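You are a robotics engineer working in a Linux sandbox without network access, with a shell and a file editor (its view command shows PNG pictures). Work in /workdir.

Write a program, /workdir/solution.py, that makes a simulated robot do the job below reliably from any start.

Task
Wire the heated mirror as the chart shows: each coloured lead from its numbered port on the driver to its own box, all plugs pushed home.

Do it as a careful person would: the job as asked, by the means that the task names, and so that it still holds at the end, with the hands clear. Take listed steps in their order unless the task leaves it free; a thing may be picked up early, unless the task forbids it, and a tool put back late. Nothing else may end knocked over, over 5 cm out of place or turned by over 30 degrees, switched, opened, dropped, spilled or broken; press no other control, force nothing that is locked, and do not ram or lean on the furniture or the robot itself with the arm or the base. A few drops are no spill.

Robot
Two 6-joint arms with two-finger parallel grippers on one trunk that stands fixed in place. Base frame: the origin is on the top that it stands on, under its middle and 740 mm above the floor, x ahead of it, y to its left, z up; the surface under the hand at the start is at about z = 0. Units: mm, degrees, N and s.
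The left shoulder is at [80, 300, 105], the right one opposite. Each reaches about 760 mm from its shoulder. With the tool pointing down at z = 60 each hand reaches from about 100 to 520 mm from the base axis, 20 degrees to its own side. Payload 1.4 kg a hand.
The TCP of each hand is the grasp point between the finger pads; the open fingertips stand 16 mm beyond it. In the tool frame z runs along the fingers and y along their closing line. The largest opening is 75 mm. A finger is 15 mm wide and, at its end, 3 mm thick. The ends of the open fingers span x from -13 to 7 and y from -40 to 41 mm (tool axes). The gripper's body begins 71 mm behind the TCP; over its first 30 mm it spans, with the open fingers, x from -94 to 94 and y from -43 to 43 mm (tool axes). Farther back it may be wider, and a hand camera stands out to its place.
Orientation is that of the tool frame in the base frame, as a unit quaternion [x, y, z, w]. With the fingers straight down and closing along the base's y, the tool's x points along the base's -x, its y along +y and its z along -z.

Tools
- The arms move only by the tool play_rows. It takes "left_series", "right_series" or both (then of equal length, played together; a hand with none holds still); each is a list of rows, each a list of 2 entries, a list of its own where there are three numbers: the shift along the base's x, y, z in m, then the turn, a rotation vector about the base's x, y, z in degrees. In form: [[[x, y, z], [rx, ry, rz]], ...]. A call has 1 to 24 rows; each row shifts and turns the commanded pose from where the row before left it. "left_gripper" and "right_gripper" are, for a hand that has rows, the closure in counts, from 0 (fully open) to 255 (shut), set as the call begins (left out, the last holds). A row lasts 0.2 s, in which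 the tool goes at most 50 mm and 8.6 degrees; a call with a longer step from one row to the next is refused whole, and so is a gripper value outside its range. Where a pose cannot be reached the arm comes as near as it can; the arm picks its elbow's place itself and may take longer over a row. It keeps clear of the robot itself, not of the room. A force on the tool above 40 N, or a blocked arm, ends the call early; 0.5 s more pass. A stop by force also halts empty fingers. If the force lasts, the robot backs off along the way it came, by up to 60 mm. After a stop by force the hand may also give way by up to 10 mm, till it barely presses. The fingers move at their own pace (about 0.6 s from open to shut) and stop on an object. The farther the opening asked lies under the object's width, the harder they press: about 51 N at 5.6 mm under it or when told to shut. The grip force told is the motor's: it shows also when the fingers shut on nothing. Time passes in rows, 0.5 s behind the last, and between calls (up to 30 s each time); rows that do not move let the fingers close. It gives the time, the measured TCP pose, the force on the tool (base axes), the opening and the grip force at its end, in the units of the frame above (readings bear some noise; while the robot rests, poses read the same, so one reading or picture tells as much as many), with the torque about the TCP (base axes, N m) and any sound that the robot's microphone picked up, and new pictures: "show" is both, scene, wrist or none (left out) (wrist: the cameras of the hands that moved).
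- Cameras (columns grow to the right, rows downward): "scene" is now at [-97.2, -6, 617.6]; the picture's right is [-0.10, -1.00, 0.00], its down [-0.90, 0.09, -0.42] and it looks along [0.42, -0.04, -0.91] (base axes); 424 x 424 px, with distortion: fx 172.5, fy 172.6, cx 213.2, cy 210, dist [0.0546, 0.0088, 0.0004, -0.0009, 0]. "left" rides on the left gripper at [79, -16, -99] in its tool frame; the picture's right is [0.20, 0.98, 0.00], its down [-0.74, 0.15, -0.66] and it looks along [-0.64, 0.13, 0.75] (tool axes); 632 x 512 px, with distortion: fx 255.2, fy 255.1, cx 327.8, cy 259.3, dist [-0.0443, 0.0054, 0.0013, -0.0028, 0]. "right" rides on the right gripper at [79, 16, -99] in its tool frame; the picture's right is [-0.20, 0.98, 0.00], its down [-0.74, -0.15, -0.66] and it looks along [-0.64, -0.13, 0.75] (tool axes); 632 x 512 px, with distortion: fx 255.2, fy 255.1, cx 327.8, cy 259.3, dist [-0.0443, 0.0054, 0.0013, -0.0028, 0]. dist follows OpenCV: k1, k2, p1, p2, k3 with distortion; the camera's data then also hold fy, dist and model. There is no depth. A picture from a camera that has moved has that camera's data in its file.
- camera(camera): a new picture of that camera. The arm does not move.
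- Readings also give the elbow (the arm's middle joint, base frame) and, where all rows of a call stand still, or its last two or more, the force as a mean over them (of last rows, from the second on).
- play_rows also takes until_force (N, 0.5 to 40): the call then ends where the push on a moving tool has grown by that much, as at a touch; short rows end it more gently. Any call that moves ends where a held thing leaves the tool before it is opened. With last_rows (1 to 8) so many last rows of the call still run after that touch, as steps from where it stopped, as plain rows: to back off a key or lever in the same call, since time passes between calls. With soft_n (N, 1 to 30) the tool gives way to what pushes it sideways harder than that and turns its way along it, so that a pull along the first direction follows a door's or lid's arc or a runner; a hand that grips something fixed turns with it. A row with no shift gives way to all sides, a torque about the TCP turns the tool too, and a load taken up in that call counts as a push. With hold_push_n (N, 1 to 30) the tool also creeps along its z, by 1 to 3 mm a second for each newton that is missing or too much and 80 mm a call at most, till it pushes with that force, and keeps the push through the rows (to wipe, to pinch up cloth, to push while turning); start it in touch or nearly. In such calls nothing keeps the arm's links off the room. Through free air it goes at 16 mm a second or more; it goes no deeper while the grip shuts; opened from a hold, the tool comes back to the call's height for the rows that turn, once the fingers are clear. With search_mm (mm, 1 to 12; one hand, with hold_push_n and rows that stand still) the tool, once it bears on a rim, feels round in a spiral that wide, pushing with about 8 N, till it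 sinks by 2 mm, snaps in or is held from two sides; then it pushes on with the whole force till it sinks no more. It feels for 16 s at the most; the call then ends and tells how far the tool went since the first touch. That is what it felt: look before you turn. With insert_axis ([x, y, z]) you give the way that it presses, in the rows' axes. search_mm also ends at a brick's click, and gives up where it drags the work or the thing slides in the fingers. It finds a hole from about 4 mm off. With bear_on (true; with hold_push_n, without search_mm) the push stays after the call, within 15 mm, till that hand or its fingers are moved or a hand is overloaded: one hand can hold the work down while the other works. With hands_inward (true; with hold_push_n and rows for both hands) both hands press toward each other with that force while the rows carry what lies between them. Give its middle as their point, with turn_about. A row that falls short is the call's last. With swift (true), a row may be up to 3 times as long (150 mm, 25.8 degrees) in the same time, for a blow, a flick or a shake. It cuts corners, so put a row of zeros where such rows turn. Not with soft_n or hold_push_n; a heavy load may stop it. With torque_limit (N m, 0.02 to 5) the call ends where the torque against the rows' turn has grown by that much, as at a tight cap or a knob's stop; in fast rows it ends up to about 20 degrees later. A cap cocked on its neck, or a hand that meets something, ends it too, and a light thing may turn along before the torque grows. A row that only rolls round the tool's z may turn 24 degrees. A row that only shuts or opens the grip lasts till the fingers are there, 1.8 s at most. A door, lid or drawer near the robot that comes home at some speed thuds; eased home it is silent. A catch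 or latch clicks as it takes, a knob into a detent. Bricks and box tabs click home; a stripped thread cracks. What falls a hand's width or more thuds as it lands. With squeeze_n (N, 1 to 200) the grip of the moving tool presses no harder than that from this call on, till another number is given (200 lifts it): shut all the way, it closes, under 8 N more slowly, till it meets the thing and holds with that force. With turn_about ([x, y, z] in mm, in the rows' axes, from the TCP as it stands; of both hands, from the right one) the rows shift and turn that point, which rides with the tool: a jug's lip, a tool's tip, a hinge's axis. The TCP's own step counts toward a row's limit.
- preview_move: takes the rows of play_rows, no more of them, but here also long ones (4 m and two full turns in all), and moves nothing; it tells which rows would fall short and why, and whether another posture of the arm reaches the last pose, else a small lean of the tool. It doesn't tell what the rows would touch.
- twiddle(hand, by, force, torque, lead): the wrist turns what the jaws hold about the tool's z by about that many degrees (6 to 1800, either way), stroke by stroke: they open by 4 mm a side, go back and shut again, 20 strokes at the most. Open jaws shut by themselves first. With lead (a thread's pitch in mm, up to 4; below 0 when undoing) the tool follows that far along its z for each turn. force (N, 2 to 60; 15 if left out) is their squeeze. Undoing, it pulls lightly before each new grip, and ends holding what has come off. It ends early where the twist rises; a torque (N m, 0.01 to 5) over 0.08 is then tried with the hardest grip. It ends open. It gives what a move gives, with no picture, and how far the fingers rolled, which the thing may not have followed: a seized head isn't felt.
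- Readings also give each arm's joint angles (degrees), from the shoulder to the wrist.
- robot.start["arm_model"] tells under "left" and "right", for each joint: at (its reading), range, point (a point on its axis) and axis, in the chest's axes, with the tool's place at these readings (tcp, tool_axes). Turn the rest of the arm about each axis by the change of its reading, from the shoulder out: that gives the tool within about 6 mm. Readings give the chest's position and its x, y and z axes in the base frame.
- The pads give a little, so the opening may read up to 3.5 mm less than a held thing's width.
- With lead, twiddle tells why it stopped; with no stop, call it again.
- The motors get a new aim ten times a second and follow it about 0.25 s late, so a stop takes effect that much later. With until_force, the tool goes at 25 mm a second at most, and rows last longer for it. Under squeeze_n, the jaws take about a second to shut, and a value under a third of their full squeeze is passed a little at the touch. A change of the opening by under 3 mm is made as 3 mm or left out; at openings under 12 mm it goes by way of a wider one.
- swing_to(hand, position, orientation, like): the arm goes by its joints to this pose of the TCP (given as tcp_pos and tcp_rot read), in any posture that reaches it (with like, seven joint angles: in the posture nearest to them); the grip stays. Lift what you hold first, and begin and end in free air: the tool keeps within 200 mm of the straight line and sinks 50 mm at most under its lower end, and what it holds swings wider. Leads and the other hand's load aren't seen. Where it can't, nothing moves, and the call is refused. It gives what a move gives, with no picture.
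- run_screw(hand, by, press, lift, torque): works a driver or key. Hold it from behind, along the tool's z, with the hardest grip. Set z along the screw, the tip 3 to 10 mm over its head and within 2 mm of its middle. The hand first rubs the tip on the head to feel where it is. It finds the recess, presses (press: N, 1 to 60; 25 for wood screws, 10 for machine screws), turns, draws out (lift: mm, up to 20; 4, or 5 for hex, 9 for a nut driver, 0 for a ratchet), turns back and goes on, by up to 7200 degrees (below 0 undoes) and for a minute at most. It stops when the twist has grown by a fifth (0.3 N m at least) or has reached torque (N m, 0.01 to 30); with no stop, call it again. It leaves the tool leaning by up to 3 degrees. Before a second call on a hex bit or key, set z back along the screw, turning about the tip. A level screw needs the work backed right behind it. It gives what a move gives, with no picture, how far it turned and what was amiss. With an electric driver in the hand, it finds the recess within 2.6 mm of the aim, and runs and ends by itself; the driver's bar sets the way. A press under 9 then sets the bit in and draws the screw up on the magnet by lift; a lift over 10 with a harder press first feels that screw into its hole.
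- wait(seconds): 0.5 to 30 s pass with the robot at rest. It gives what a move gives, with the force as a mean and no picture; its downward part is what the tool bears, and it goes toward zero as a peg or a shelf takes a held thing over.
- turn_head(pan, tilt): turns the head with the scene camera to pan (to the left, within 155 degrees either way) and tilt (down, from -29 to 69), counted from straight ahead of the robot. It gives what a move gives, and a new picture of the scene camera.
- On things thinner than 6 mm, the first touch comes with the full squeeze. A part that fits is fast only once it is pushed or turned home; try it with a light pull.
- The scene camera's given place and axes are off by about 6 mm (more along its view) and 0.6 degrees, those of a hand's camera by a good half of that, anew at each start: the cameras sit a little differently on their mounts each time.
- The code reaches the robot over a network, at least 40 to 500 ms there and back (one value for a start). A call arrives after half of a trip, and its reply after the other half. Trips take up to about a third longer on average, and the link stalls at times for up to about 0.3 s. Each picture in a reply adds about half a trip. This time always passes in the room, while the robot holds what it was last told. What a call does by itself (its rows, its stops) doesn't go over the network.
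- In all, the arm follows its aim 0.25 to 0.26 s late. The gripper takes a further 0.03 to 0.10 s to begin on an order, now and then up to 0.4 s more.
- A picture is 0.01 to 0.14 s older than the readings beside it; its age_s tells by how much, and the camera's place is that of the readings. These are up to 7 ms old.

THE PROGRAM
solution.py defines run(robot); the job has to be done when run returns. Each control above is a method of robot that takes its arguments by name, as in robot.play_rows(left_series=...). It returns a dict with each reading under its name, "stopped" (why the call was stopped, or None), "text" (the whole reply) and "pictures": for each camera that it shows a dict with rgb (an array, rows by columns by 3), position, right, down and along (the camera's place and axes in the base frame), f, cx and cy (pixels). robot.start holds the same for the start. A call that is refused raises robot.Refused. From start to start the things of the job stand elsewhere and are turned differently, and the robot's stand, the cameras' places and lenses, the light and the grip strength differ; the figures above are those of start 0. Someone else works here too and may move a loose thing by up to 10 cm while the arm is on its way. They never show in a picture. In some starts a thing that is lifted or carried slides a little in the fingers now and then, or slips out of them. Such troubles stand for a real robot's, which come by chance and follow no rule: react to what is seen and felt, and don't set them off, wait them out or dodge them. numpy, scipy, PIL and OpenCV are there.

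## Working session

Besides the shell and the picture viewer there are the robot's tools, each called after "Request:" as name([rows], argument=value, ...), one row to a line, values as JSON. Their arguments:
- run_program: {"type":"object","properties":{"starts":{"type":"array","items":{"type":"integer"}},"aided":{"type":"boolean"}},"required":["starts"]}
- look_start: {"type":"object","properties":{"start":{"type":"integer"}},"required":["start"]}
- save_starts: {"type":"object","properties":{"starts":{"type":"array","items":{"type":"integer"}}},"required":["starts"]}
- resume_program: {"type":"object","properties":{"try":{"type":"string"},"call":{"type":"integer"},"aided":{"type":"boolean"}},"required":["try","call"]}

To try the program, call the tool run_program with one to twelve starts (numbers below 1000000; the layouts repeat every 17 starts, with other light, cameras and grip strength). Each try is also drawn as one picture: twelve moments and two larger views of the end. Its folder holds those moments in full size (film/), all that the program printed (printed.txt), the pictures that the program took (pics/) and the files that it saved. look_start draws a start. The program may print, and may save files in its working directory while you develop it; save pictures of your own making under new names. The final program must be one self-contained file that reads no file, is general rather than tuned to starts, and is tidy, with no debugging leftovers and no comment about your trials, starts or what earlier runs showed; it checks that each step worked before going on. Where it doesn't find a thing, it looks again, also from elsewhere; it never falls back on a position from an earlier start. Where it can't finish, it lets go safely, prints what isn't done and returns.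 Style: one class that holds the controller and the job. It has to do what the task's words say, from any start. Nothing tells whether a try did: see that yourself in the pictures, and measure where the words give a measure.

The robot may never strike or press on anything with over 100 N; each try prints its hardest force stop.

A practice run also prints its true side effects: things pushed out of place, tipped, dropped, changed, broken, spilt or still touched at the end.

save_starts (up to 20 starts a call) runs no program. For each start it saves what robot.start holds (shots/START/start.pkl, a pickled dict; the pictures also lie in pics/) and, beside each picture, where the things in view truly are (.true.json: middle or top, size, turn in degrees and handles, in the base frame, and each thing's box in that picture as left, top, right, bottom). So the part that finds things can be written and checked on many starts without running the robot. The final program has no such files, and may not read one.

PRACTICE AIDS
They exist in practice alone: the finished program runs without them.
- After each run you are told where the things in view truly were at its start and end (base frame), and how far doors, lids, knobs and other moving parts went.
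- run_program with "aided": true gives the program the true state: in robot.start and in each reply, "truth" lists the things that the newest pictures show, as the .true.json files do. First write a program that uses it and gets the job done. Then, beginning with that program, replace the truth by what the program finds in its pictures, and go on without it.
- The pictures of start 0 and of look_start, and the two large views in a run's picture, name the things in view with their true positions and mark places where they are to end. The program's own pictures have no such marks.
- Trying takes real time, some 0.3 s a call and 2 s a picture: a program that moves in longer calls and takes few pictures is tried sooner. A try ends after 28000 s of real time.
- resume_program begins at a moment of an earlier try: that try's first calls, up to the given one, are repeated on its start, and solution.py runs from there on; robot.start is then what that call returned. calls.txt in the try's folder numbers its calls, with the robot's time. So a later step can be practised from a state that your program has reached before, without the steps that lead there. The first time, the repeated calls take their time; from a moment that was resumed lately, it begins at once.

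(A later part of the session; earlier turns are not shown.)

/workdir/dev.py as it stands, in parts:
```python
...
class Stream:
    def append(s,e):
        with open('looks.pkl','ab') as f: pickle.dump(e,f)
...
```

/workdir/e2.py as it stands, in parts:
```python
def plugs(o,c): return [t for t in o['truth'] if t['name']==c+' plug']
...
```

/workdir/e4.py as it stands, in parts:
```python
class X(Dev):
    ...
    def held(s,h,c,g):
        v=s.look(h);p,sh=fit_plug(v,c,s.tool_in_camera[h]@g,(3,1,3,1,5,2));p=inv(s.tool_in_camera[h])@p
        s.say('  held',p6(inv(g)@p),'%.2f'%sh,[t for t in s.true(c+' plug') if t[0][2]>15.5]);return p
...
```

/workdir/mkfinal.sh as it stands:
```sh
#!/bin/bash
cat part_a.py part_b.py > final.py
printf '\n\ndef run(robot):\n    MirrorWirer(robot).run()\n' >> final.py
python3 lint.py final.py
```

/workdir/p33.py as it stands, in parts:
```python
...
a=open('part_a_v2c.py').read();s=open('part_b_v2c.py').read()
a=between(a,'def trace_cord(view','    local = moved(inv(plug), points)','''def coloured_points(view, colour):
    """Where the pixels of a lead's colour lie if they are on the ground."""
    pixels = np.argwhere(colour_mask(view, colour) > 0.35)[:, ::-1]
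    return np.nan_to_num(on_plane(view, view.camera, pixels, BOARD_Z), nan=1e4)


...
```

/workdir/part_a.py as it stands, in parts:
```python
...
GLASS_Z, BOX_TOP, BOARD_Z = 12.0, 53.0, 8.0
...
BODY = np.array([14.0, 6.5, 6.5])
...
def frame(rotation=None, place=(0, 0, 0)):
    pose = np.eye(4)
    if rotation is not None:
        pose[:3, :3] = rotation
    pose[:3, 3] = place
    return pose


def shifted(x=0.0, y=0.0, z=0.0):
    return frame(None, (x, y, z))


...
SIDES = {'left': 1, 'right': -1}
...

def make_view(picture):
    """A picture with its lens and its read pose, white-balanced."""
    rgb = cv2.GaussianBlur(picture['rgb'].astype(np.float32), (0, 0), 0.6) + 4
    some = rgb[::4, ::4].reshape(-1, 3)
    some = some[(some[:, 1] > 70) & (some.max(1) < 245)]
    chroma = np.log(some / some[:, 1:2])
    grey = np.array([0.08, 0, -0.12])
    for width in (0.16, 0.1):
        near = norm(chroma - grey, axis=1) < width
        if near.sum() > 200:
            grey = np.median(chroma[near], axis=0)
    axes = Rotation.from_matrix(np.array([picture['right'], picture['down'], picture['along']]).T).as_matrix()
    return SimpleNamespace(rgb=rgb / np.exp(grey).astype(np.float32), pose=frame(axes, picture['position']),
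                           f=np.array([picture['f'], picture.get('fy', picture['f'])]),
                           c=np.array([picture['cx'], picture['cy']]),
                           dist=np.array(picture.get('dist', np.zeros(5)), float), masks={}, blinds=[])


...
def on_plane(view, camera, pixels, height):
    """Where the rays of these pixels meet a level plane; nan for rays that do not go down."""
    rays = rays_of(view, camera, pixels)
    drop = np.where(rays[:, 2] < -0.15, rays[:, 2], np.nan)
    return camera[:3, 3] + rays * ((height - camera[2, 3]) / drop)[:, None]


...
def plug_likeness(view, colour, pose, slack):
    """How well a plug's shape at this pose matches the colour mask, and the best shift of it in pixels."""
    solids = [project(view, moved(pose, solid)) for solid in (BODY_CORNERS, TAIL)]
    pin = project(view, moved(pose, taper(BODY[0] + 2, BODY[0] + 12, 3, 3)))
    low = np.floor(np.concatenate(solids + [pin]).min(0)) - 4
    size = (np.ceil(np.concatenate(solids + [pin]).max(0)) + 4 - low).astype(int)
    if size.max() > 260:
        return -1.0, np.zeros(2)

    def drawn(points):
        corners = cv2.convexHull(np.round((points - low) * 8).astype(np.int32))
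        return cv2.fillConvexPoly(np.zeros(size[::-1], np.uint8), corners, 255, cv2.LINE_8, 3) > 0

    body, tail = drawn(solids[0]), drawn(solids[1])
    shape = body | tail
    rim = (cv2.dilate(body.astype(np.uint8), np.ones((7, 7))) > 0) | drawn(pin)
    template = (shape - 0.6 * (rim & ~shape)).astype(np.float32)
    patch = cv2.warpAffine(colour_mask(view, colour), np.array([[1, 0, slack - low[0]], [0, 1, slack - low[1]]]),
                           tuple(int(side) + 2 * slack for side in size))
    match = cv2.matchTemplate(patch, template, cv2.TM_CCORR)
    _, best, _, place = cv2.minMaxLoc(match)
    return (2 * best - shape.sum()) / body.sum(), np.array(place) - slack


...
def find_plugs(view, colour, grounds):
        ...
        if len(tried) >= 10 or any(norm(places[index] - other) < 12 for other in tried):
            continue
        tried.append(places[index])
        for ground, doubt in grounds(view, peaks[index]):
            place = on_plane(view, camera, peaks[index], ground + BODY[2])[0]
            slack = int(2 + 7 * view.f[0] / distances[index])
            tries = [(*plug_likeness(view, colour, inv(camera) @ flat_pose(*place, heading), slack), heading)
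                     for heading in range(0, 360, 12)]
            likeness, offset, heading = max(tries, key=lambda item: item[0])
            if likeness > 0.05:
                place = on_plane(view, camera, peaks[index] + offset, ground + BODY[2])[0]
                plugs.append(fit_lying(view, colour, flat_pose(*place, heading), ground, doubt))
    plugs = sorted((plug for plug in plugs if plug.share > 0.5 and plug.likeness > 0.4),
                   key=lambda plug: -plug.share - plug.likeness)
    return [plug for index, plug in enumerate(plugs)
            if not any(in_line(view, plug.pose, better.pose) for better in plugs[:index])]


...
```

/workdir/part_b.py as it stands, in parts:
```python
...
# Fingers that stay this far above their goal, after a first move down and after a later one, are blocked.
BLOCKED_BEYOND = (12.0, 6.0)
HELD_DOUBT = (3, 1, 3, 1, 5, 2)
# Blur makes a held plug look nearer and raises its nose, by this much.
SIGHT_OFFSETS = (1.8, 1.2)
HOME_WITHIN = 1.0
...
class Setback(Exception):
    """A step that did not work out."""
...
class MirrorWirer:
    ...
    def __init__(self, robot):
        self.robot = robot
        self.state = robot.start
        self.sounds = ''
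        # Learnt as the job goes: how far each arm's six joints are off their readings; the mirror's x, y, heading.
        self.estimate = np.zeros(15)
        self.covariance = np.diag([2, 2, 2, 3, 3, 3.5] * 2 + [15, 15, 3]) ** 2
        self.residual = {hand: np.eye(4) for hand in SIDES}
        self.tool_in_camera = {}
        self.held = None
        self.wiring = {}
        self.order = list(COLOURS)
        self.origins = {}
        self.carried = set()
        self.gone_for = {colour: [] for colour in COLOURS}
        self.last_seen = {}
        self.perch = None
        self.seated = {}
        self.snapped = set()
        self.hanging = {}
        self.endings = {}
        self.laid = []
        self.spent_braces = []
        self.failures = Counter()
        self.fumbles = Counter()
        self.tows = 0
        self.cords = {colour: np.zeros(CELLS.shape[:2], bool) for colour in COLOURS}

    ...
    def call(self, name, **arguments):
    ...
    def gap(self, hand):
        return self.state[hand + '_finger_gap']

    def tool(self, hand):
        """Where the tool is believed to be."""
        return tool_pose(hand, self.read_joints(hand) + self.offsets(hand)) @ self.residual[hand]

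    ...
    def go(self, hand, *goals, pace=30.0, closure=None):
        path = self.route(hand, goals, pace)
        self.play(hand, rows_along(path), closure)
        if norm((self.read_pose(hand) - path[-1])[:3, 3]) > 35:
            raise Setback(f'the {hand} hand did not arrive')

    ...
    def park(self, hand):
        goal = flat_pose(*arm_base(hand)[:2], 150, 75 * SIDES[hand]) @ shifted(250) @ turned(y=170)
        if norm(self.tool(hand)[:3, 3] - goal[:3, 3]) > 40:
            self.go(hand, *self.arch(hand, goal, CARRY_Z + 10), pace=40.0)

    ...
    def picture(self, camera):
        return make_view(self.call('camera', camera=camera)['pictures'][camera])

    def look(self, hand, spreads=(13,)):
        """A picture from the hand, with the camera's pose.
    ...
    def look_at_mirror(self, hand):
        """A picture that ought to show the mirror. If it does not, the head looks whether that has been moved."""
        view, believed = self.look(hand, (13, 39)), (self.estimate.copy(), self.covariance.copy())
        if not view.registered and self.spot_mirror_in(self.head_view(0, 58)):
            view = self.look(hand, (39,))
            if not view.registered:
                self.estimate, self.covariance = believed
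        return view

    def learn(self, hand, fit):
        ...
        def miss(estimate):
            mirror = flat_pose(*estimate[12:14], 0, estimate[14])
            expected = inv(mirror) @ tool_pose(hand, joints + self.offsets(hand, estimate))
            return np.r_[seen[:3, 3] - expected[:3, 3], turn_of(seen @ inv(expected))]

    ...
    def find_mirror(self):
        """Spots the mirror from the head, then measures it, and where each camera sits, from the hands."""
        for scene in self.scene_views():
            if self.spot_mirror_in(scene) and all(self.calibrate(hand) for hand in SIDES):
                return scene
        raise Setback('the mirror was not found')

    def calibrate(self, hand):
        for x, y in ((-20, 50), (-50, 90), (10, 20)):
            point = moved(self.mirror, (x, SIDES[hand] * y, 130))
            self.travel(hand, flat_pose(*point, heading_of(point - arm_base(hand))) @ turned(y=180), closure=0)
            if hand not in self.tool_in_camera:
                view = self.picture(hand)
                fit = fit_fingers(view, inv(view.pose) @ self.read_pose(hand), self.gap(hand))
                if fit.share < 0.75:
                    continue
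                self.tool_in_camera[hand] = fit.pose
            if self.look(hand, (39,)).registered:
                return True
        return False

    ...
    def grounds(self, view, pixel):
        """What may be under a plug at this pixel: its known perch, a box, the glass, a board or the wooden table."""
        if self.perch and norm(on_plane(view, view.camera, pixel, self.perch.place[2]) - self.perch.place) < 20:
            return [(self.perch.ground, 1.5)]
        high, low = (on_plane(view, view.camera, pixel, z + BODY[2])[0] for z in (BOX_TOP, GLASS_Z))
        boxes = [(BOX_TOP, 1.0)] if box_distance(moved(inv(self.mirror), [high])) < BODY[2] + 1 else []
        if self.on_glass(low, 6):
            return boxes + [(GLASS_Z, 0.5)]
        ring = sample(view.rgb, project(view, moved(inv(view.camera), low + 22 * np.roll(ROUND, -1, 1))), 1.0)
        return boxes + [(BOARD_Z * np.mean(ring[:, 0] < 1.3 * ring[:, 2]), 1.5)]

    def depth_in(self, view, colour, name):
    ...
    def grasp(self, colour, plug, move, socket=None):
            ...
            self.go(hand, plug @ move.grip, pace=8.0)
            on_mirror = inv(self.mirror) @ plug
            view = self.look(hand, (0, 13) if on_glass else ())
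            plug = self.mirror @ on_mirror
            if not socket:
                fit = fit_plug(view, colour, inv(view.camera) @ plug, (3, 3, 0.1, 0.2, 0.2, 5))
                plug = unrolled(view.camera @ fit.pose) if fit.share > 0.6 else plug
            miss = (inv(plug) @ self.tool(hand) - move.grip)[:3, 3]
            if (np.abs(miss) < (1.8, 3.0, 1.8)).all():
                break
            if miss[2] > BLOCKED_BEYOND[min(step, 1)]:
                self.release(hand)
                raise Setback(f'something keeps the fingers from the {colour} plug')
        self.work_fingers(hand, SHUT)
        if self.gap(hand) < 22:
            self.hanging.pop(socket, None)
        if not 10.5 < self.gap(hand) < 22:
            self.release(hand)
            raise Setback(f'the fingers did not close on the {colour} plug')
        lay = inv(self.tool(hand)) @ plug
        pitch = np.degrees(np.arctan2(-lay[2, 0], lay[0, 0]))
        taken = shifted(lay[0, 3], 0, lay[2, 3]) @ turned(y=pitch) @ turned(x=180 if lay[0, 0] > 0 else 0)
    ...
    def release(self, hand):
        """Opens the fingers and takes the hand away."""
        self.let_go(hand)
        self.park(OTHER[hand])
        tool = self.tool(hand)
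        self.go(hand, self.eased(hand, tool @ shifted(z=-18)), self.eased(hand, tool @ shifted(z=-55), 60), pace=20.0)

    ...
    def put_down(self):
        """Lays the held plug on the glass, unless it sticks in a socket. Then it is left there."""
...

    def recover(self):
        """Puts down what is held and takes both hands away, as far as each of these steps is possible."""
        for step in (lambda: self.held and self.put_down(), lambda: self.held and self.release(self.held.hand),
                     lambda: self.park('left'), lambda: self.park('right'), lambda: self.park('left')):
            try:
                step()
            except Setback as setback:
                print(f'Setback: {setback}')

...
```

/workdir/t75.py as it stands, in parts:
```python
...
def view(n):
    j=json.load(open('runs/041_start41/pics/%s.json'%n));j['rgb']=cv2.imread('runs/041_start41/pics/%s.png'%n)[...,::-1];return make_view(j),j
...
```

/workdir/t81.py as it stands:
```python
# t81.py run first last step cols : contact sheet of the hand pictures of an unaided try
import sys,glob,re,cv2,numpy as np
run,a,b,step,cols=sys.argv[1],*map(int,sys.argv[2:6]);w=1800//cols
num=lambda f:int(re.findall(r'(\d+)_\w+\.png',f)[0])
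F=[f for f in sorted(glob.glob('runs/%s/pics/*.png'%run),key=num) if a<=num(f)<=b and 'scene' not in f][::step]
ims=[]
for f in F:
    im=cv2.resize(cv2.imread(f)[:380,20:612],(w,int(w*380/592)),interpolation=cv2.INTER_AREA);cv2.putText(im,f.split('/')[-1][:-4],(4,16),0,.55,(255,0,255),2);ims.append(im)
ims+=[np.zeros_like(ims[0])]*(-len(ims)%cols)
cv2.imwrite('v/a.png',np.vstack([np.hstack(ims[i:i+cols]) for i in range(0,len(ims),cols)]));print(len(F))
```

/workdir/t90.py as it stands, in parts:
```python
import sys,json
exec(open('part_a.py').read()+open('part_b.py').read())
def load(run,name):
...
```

View /workdir/v/a.png

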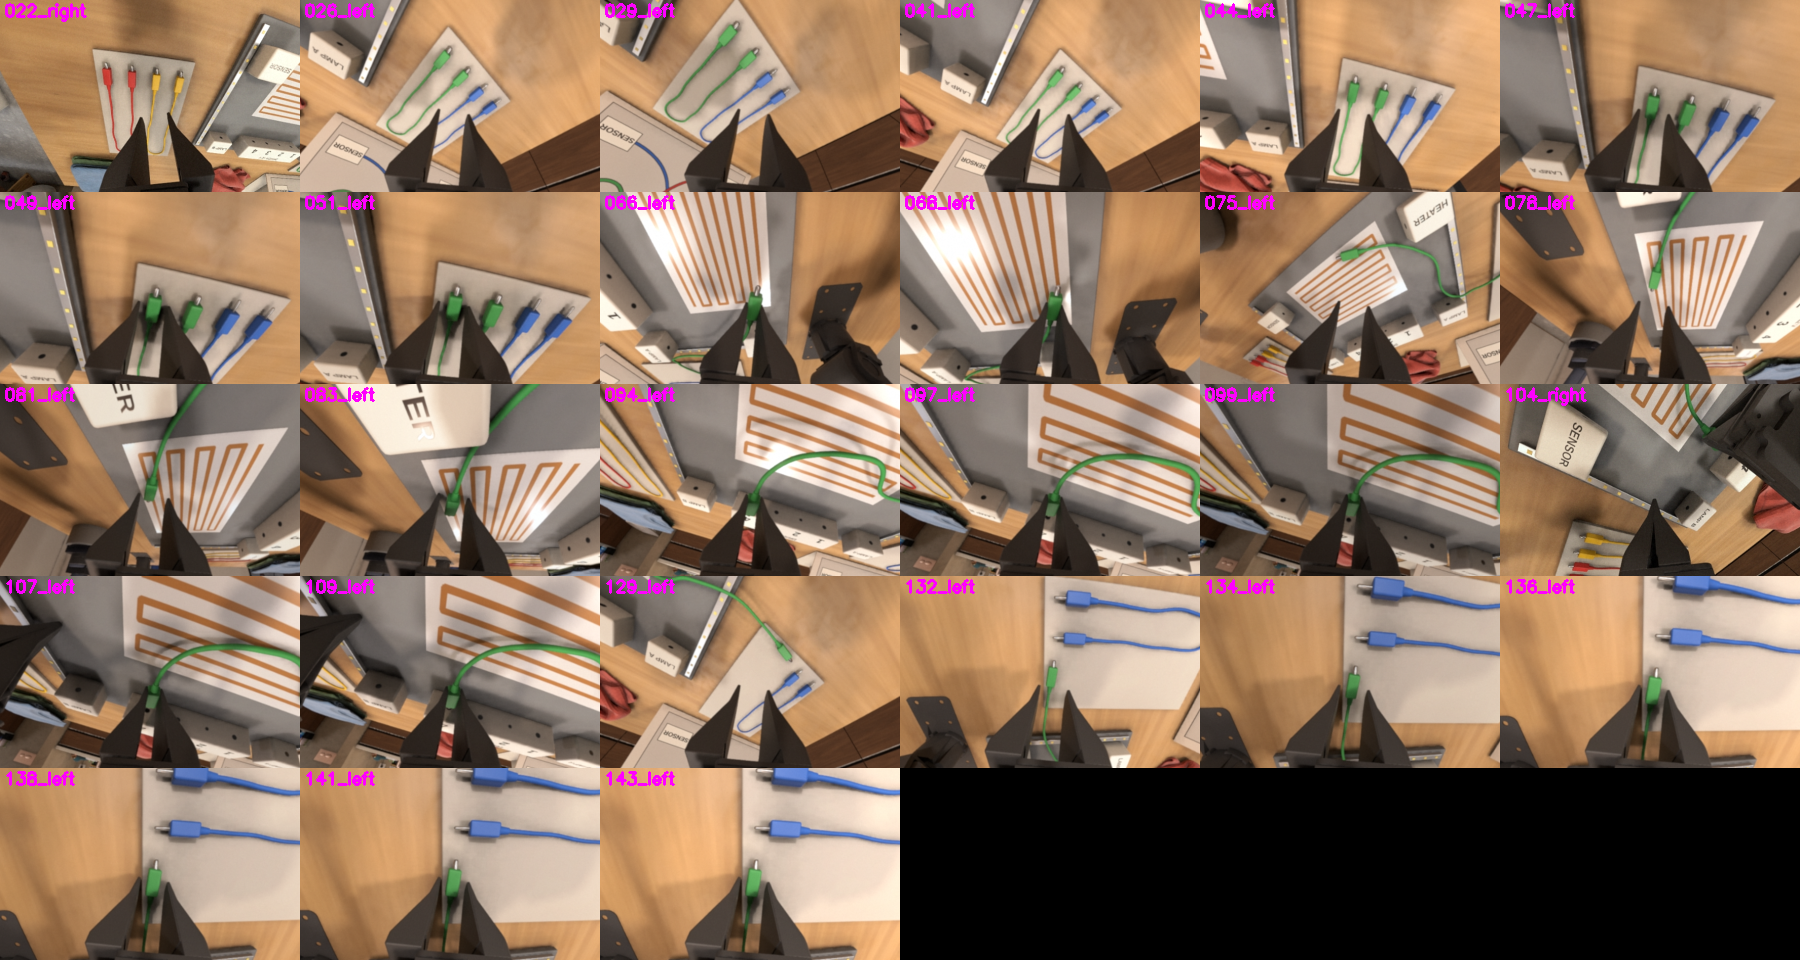

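```bash
cd /workdir && export OMP_NUM_THREADS=1 && cat > cs.py <<'E'
import sys,re,glob,json,numpy as np
run=sys.argv[1];a,b=int(sys.argv[2]),int(sys.argv[3])
L=[l.split() for l in open(f'runs/{run}/calls.txt')]
num=lambda f:int(re.findall(r'(\d+)_\w+\.json',f)[0])
F=[f for f in sorted(glob.glob(f'runs/{run}/pics/*.json'),key=num) if num(f)>0]
out=[];pt=0;i=0;n=0
for l in L:
    k,t,name=int(l[0]),float(l[1]),l[3]
    s={'play_rows':'p%.1f '%(t-pt),'preview_move':'v','turn_head':'H','camera':'c'}.get(name,name)
    if name in('camera','turn_head') and i<len(F):
        f=F[i];i+=1;n=num(f);s='<%d%s call%d %ds> '%(n,f.split('_')[-1][0],k,t)
    if a<=n<=b: out.append(s)
    pt=t
print(i,len(F),''.join(out))
E
python cs.py 048_start253 354 380; python cs.py 048_start254 129 175; python - <<'E'
import cv2,numpy as np,glob
F=sorted(glob.glob('runs/048_start253/film/*.png'))[3:]
ims=[]
for f in F:
    im=cv2.imread(f);h,w=im.shape[:2];im=cv2.resize(im[int(h*.3):int(h*.72),int(w*.15):int(w*.9)],(600,336));cv2.putText(im,f.split('/')[-1],(4,16),0,.55,(255,0,255),2);ims.append(im)
cv2.imwrite('v/a.png',np.vstack([np.hstack(ims[i:i+3]) for i in (0,3,6)]))
E
```

```text
515 515 <354r call314 484s> p9.3 <356r call316 493s> p6.2 <358r call318 500s> p1.6 <360r call320 501s> p0.9 <362r call322 502s> p0.9 <364r call324 503s> p1.0 p5.4 p1.0 p2.8 p2.7 p2.6 <372r call331 519s> p2.9 <374s call333 523s> p5.5 p0.8 <377r call336 529s> <378s call337 533s> <379r call338 534s> p3.9 
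240 240 <129l call106 183s> p9.9 <132l call108 193s> p5.9 <134l call110 199s> p1.7 <136l call112 201s> p1.0 <138l call114 203s> p1.0 <141l call116 204s> p1.0 <143l call118 205s> p1.7 p1.2 vp1.3 p1.3 p1.3 p1.3 p1.3 p1.3 p1.3 p1.4 p1.3 p1.3 p1.3 p1.1 <160l call134 224s> p1.7 <162l call136 226s> p1.8 p1.5 p1.3 p4.7 <168l call141 235s> p8.0 <171l call143 243s> p6.4 <173l call145 250s> p1.9 <175l call147 252s> p1.2 
```

View /workdir/v/a.png

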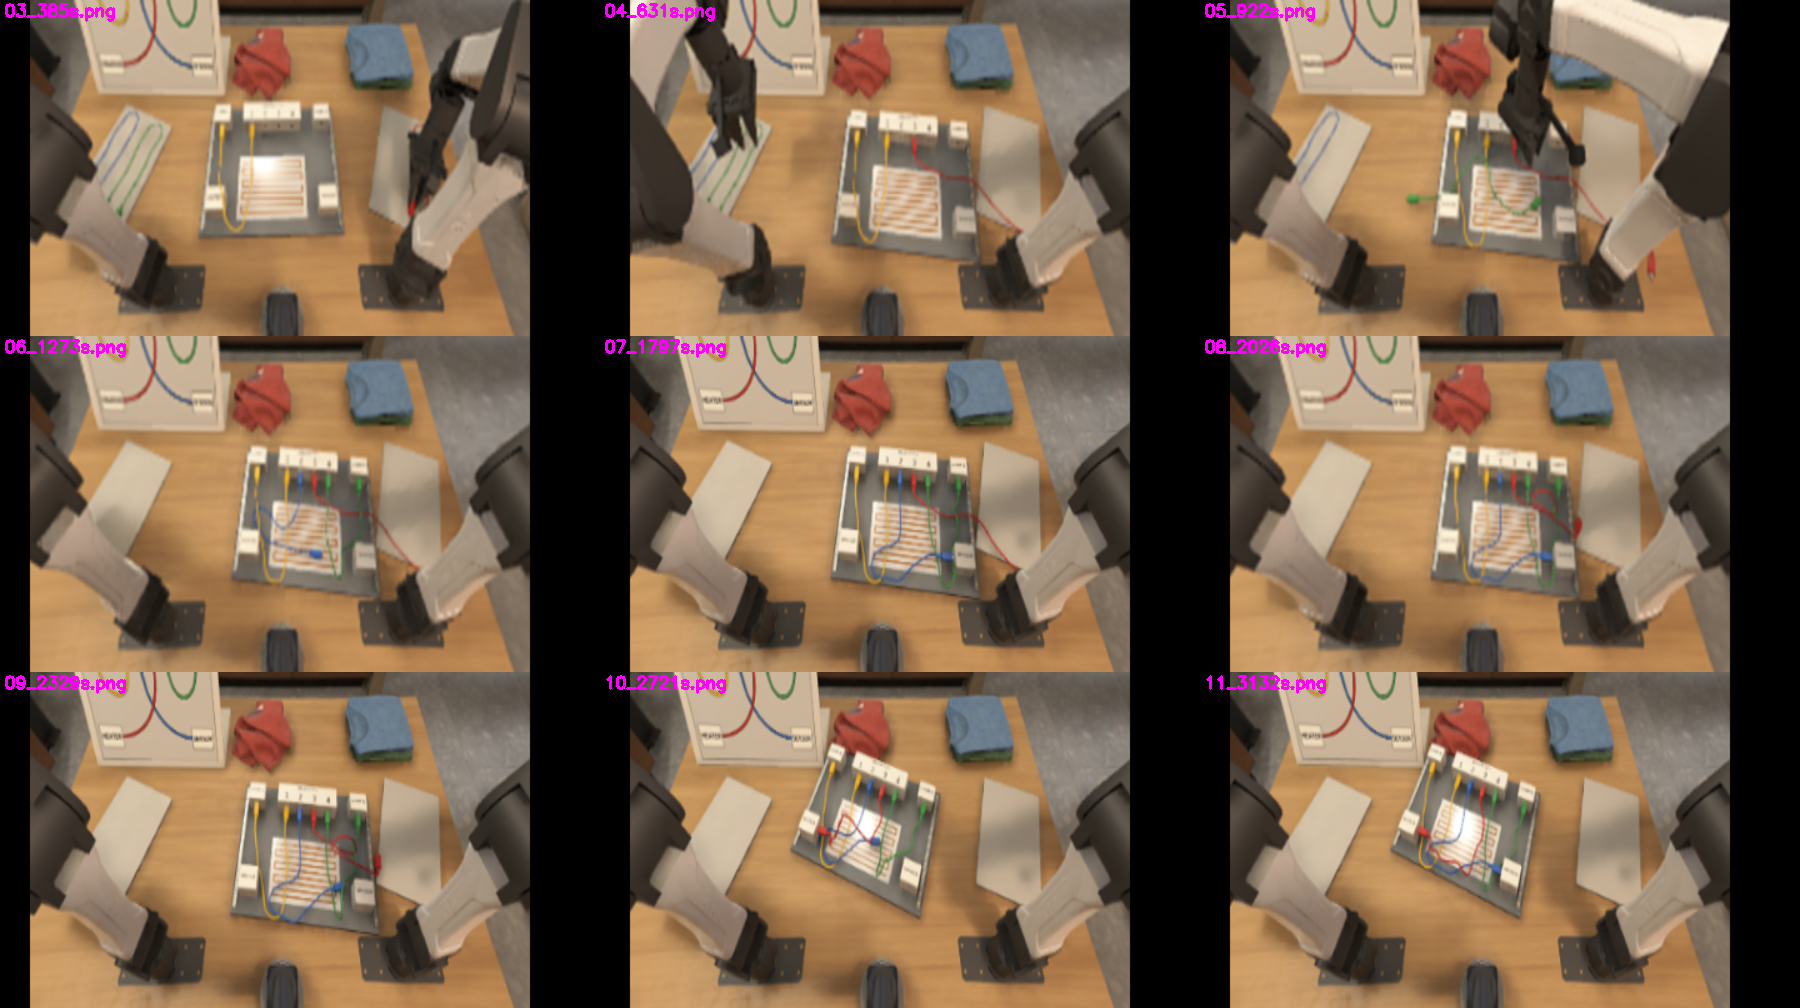

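```bash
cd /workdir && export OMP_NUM_THREADS=1 && python cs.py 048_start253 0 3000 | grep -o '<[0-9]*[lrs] call[0-9]* [0-9]*s>' | awk 'NR%12==0' | tr '\n' ' '; python t81.py 048_start253 880 1330 2 7; cp v/a.png v/b.png; python t81.py 048_start254 480 720 2 7
```

```text
<31s call24 56s> <84r call67 125s> <141r call117 196s> <195l call165 275s> <232r call200 325s> <286r call250 396s> <325r call287 447s> <379r call338 534s> <409r call367 594s> <451r call406 669s> <479r call433 726s> <517r call469 802s> <568l call518 892s> <616r call565 962s> <688l call634 1087s> <743l call688 1176s> <856l call799 1298s> <932l call874 1365s> <995l call937 1406s> <1066l call1007 1483s> <1131l call1070 1588s> <1205r call1143 1660s> <1230r call1168 1702s> <1267r call1204 1794s> <1292r call1229 1836s> <1324l call1261 1915s> <1358r call1294 1979s> <1404l call1339 2068s> <1558l call1492 2184s> <1669l call1602 2267s> <1698r call1631 2315s> <1727l call1660 2368s> <1763l call1696 2451s> <1815r call1747 2542s> <1855l call1786 2605s> <1936l call1867 2692s> <1982r call1913 2791s> <2033r call1964 2888s> <2067r call1998 2925s> <2104r call2035 2975s> <2144r call2074 3020s> <2177r call2107 3080s> 49
29
```

View /workdir/v/b.png

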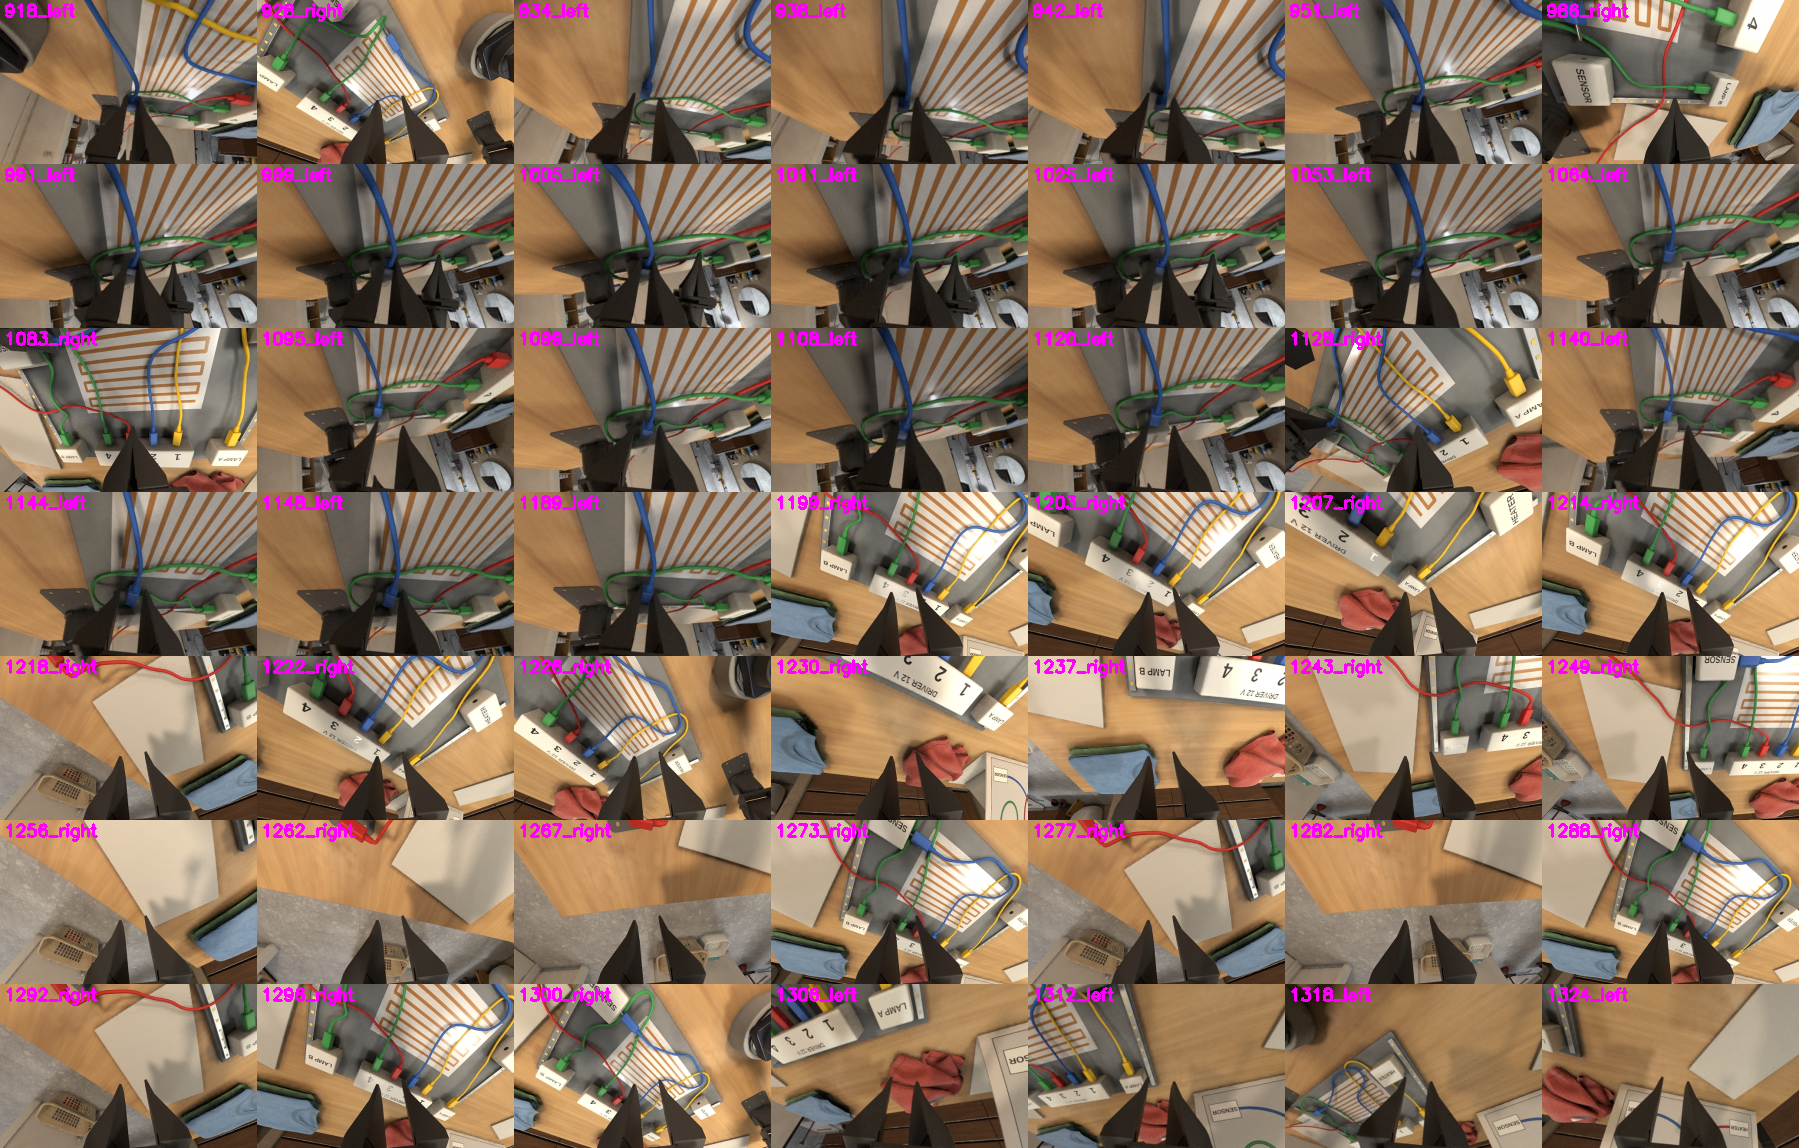

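View /workdir/v/a.png

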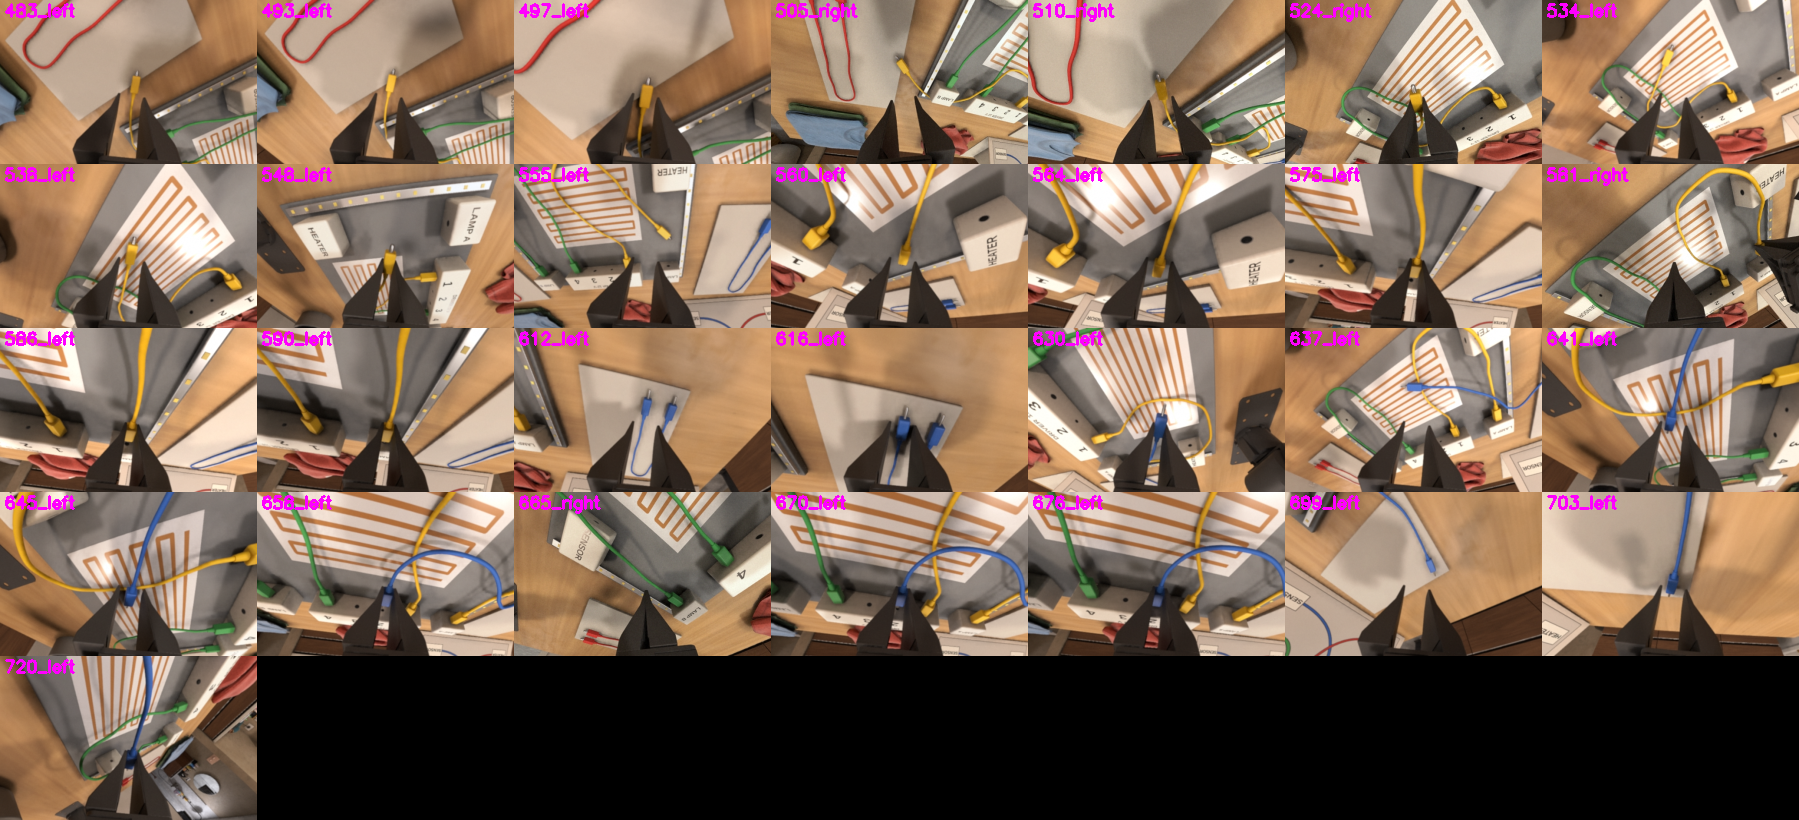

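```bash
cd /workdir && cp part_a.py part_a_v2d.py && cp part_b.py part_b_v2d.py && cat p1.py && cat > p34.py <<'E'
def edit(name, pairs):
    s = open(name).read()
    for a, b in pairs:
        assert s.count(a) == 1, (s.count(a), a)
        s = s.replace(a, b)
    open(name, 'w').write(s)

edit('part_a.py', [
('''def make_view(picture):
    """A picture with its lens and its read pose, white-balanced."""
    rgb = cv2.GaussianBlur(picture['rgb'].astype(np.float32), (0, 0), 0.6) + 4
    some = rgb[::4, ::4].reshape(-1, 3)
    some = some[(some[:, 1] > 70) & (some.max(1) < 245)]
    chroma = np.log(some / some[:, 1:2])
    grey = np.array([0.08, 0, -0.12])
    for width in (0.16, 0.1):
        near = norm(chroma - grey, axis=1) < width
        if near.sum() > 200:
            grey = np.median(chroma[near], axis=0)
    axes = Rotation.from_matrix(np.array([picture['right'], picture['down'], picture['along']]).T).as_matrix()
    return SimpleNamespace(rgb=rgb / np.exp(grey).astype(np.float32), pose=frame(axes, picture['position']),
                           f=np.array([picture['f'], picture.get('fy', picture['f'])]),
''', '''def grey_in(rgb, cast):
    """The tint of a picture's grey things, sought near the camera's cast.

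    While that is not known, the grey things are taken to be the coolest large part of the picture.
    """
    some = rgb[::4, ::4].reshape(-1, 3)
    some = some[some.max(1) < max(245, np.median(some.max(1)) + 1)]
    some = some[some[:, 1] >= min(70, np.percentile(some[:, 1], 60))]
    chroma = np.log(some / some[:, 1:2])
    by_warmth = chroma[np.argsort(chroma[:, 0] - 1.5 * chroma[:, 2])]
    grey = np.median(by_warmth[:len(chroma) // 3 + 1], axis=0) if cast is None else cast
    for width in (0.16, 0.1):
        near = norm(chroma - grey, axis=1) < width
        if near.sum() > 200:
            grey = np.median(chroma[near], axis=0)
    return grey


def make_view(picture, cast=None):
    """A picture with its lens and its read pose, white-balanced."""
    rgb = cv2.GaussianBlur(picture['rgb'].astype(np.float32), (0, 0), 0.6) + 4
    grey = grey_in(rgb, cast)
    axes = Rotation.from_matrix(np.array([picture['right'], picture['down'], picture['along']]).T).as_matrix()
    return SimpleNamespace(rgb=rgb / np.exp(grey).astype(np.float32), grey=grey, pose=frame(axes, picture['position']),
                           f=np.array([picture['f'], picture.get('fy', picture['f'])]),
'''),
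('''    size = (np.ceil(np.concatenate(solids + [pin]).max(0)) + 4 - low).astype(int)
    if size.max() > 260:
        return -1.0, np.zeros(2)
''', '''    size = np.ceil(np.concatenate(solids + [pin]).max(0)) + 4 - low
    if not size.max() < 260:
        return -1.0, np.zeros(2)
'''),
('''np.zeros(size[::-1], np.uint8), corners''', '''np.zeros(size[::-1].astype(int), np.uint8), corners'''),
('''            likeness, offset, heading = max(tries, key=lambda item: item[0])
            if likeness > 0.05:
                place = on_plane(view, camera, peaks[index] + offset, ground + BODY[2])[0]
                plugs.append(''', '''            likeness, offset, heading = max(tries, key=lambda item: item[0])
            place = on_plane(view, camera, peaks[index] + offset, ground + BODY[2])[0]
            if likeness > 0.05 and np.isfinite(place).all():
                plugs.append('''),
])
edit('part_b.py', [
('''        self.tool_in_camera = {}
''', '''        self.tool_in_camera = {}
        self.casts = {}
'''),
('''        return make_view(self.call('camera', camera=camera)['pictures'][camera])
''', '''        return make_view(self.call('camera', camera=camera)['pictures'][camera], self.casts.get(camera))
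'''),
('''        """Spots the mirror from the head, then measures it, and where each camera sits, from the hands."""''',
 '''        """Spots the mirror from the head, then measures it from the hands, with their cameras' places and casts."""'''),
('''            if self.look(hand, (39,)).registered:
                return True
''', '''            view = self.look(hand, (39,))
            if view.registered:
                self.casts[hand] = view.grey
                return True
'''),
('''        return boxes + [(BOARD_Z * np.mean(ring[:, 0] < 1.3 * ring[:, 2]), 1.5)]
''', '''        return boxes + [(np.interp(np.mean(ring[:, 0] < 1.3 * ring[:, 2]), (0.1, 0.5), (0, BOARD_Z)), 1.5)]
'''),
('''    def recover(self):
        """Puts down what is held and takes both hands away, as far as each of these steps is possible."""
        for step in (lambda: self.held and self.put_down(), lambda: self.held and self.release(self.held.hand),
                     lambda: self.park('left'), lambda: self.park('right'), lambda: self.park('left')):
''', '''    def empty_hands(self):
        """Lets go of whatever is between the fingers, also if a stop has cut the taking of it short."""
        for hand in SIDES:
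            if self.held and self.held.hand == hand or not self.held and 1.5 < self.gap(hand) < 24:
                self.release(hand)

    def recover(self):
        """Puts down what is held and takes both hands away, as far as each of these steps is possible."""
        for step in (lambda: self.held and self.put_down(), self.empty_hands,
                     lambda: self.park('left'), lambda: self.park('right'), lambda: self.park('left')):
'''),
])
E
python p34.py; grep -h "gap" runs/046_start74/trace.txt | grep -o "gap [0-9.]*" | sort | uniq -c | sort -k3 -n | awk '{printf "%s:%s ",$3,$1}'; echo; grep -h "took\|slacken" runs/04[0-7]*/trace.txt | grep -o "gap [0-9.]*" | sort | uniq -c | sort -k3 -n | awk '{printf "%s:%s ",$3,$1}'
```

```text
import re
def sub(s,old,new):
    assert s.count(old)==1,(s.count(old),old[:70]);return s.replace(old,new)
def between(s,start,end,new):
    assert s.count(start)==1,(s.count(start),start);i=s.index(start);j=s.index(end,i+1);return s[:i]+new+s[j:]
0.0:1 12.0:11 12.1:5 27.7:1 27.8:2 27.9:14 
1.4:1 1.7:2 1.8:1 2.0:1 2.2:2 11.8:24 11.9:48 12.0:181 12.1:199 12.2:445 12.3:6 12.4:2 12.5:1 15.9:2 16.2:2 16.6:4 16.9:2 17.0:2 17.3:4 
```

```bash
cd /workdir && export OMP_NUM_THREADS=1 && python - <<'E'
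import glob,re,numpy as np
rows=[]
for f in sorted(glob.glob('runs/0[34]*/trace.txt')):
    L=open(f).read().split('\n')
    for i,l in enumerate(L):
        if '  took' in l and 'REGRIP' not in l:
            m=re.search(r'calls (\d+)',l)
            if not m: continue
            n=(int(m[1])-1)//2
            F=[re.search(r'F \[(.*?)\]',x) for x in L[max(0,i-12):i] if ' look ' in x];F=[[float(v) for v in x[1].split(',')] for x in F if x]
            if len(F)>n: rows.append((n,F[-n-1][2],F[-1][2],np.linalg.norm(F[-1]),f[5:17],l[:9]))
print(len(rows))
for n in (1,2,3,4):
    R=np.array([r[:4] for r in rows if r[0]==n])
    if len(R): print(n,len(R),'Fz before',np.percentile(R[:,1],[5,50,95]).round(),'Fz',np.percentile(R[:,2],[5,50,90,95,99,100]).round(),'|F|',np.percentile(R[:,3],[50,90,95,99,100]).round())
print(sorted(rows,key=lambda r:-r[3])[:8])
E
```

```text
829
1 590 Fz before [-1.  2.  4.] Fz [-1.  2.  3.  4.  6.  8.] |F| [ 3.  7.  7. 13. 15.]
2 151 Fz before [-1.  2.  3.] Fz [-2.  0.  2.  3.  5.  7.] |F| [ 4.  7.  8. 12. 13.]
3 39 Fz before [-3.  2.  4.] Fz [-3. -0.  2.  5.  8. 10.] |F| [ 3. 10. 11. 15. 17.]
4 49 Fz before [-3.  2.  3.] Fz [-2.  4. 15. 17. 27. 27.] |F| [ 7. 16. 19. 27. 28.]
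[(4, 2.7, 27.4, np.float64(28.136453223531923), '043_start71/', '122  205 '), (4, 0.0, 25.7, np.float64(25.793603858321156), '039_start37/', '127  216 '), (4, 2.3, 17.9, np.float64(19.405669274724847), '047_start74/', '115  192 '), (4, 0.9, 15.9, np.float64(17.696892382562538), '043_start78/', '126  211 '), (3, -4.5, -3.1, np.float64(17.045233937966355), '039_start39/', '663 1063 '), (4, 3.3, 16.8, np.float64(16.853486286225767), '040_start39/', '617  972 '), (4, 2.1, 15.0, np.float64(16.3), '046_start74/', '115  191 '), (1, -1.1, 3.9, np.float64(15.378881623837282), '040_start39/', '448  733 ')]
```

```bash
cd /workdir && export OMP_NUM_THREADS=1 && cat > p35.py <<'E'
exec(open('p34.py').read().split("edit('part_a.py'")[0])
edit('part_b.py', [
('(0.1, 0.5), (0, BOARD_Z)', '(0.2, 0.5), (0, BOARD_Z)'),
('''        for hand in SIDES:
            if self.held and self.held.hand == hand or not self.held and 1.5 < self.gap(hand) < 24:
                self.release(hand)
''', '''        for hand in [self.held.hand] if self.held else [hand for hand in SIDES if 0.7 < self.gap(hand) < 26]:
            self.release(hand)
'''),
('''            if (np.abs(miss) < (1.8, 3.0, 1.8)).all():
                break
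            if miss[2] > BLOCKED_BEYOND[min(step, 1)]:
                self.release(hand)
                raise Setback(f'something keeps the fingers from the {colour} plug')
''', '''            bearing = self.state[hand + '_force'][2]
            if miss[2] > BLOCKED_BEYOND[int(step > 0 or bearing > ON_GROUND)]:
                self.release(hand)
                raise Setback(f'something keeps the fingers from the {colour} plug')
            if bearing > ON_GROUND:
                self.go(hand, shifted(z=(bearing - ON_GROUND / 2) / 3) @ self.tool(hand), pace=4.0)
            if bearing > ON_GROUND or (np.abs(miss) < (1.8, 3.0, 1.8)).all():
                break
'''),
('''BLOCKED_BEYOND = (12.0, 6.0)
''', '''BLOCKED_BEYOND = (12.0, 6.0)
# Fingers that bear more force than this stand on the ground, and are eased off it before they shut.
ON_GROUND = 13.0
'''),
])
E
python p35.py && ./mkfinal.sh; python t81.py 048_start253 1690 1990 2 8
```

```text
unused top ['run']
unused methods ['__init__']
unused attrs set()
unused fields []
unknown self. set()
39
```

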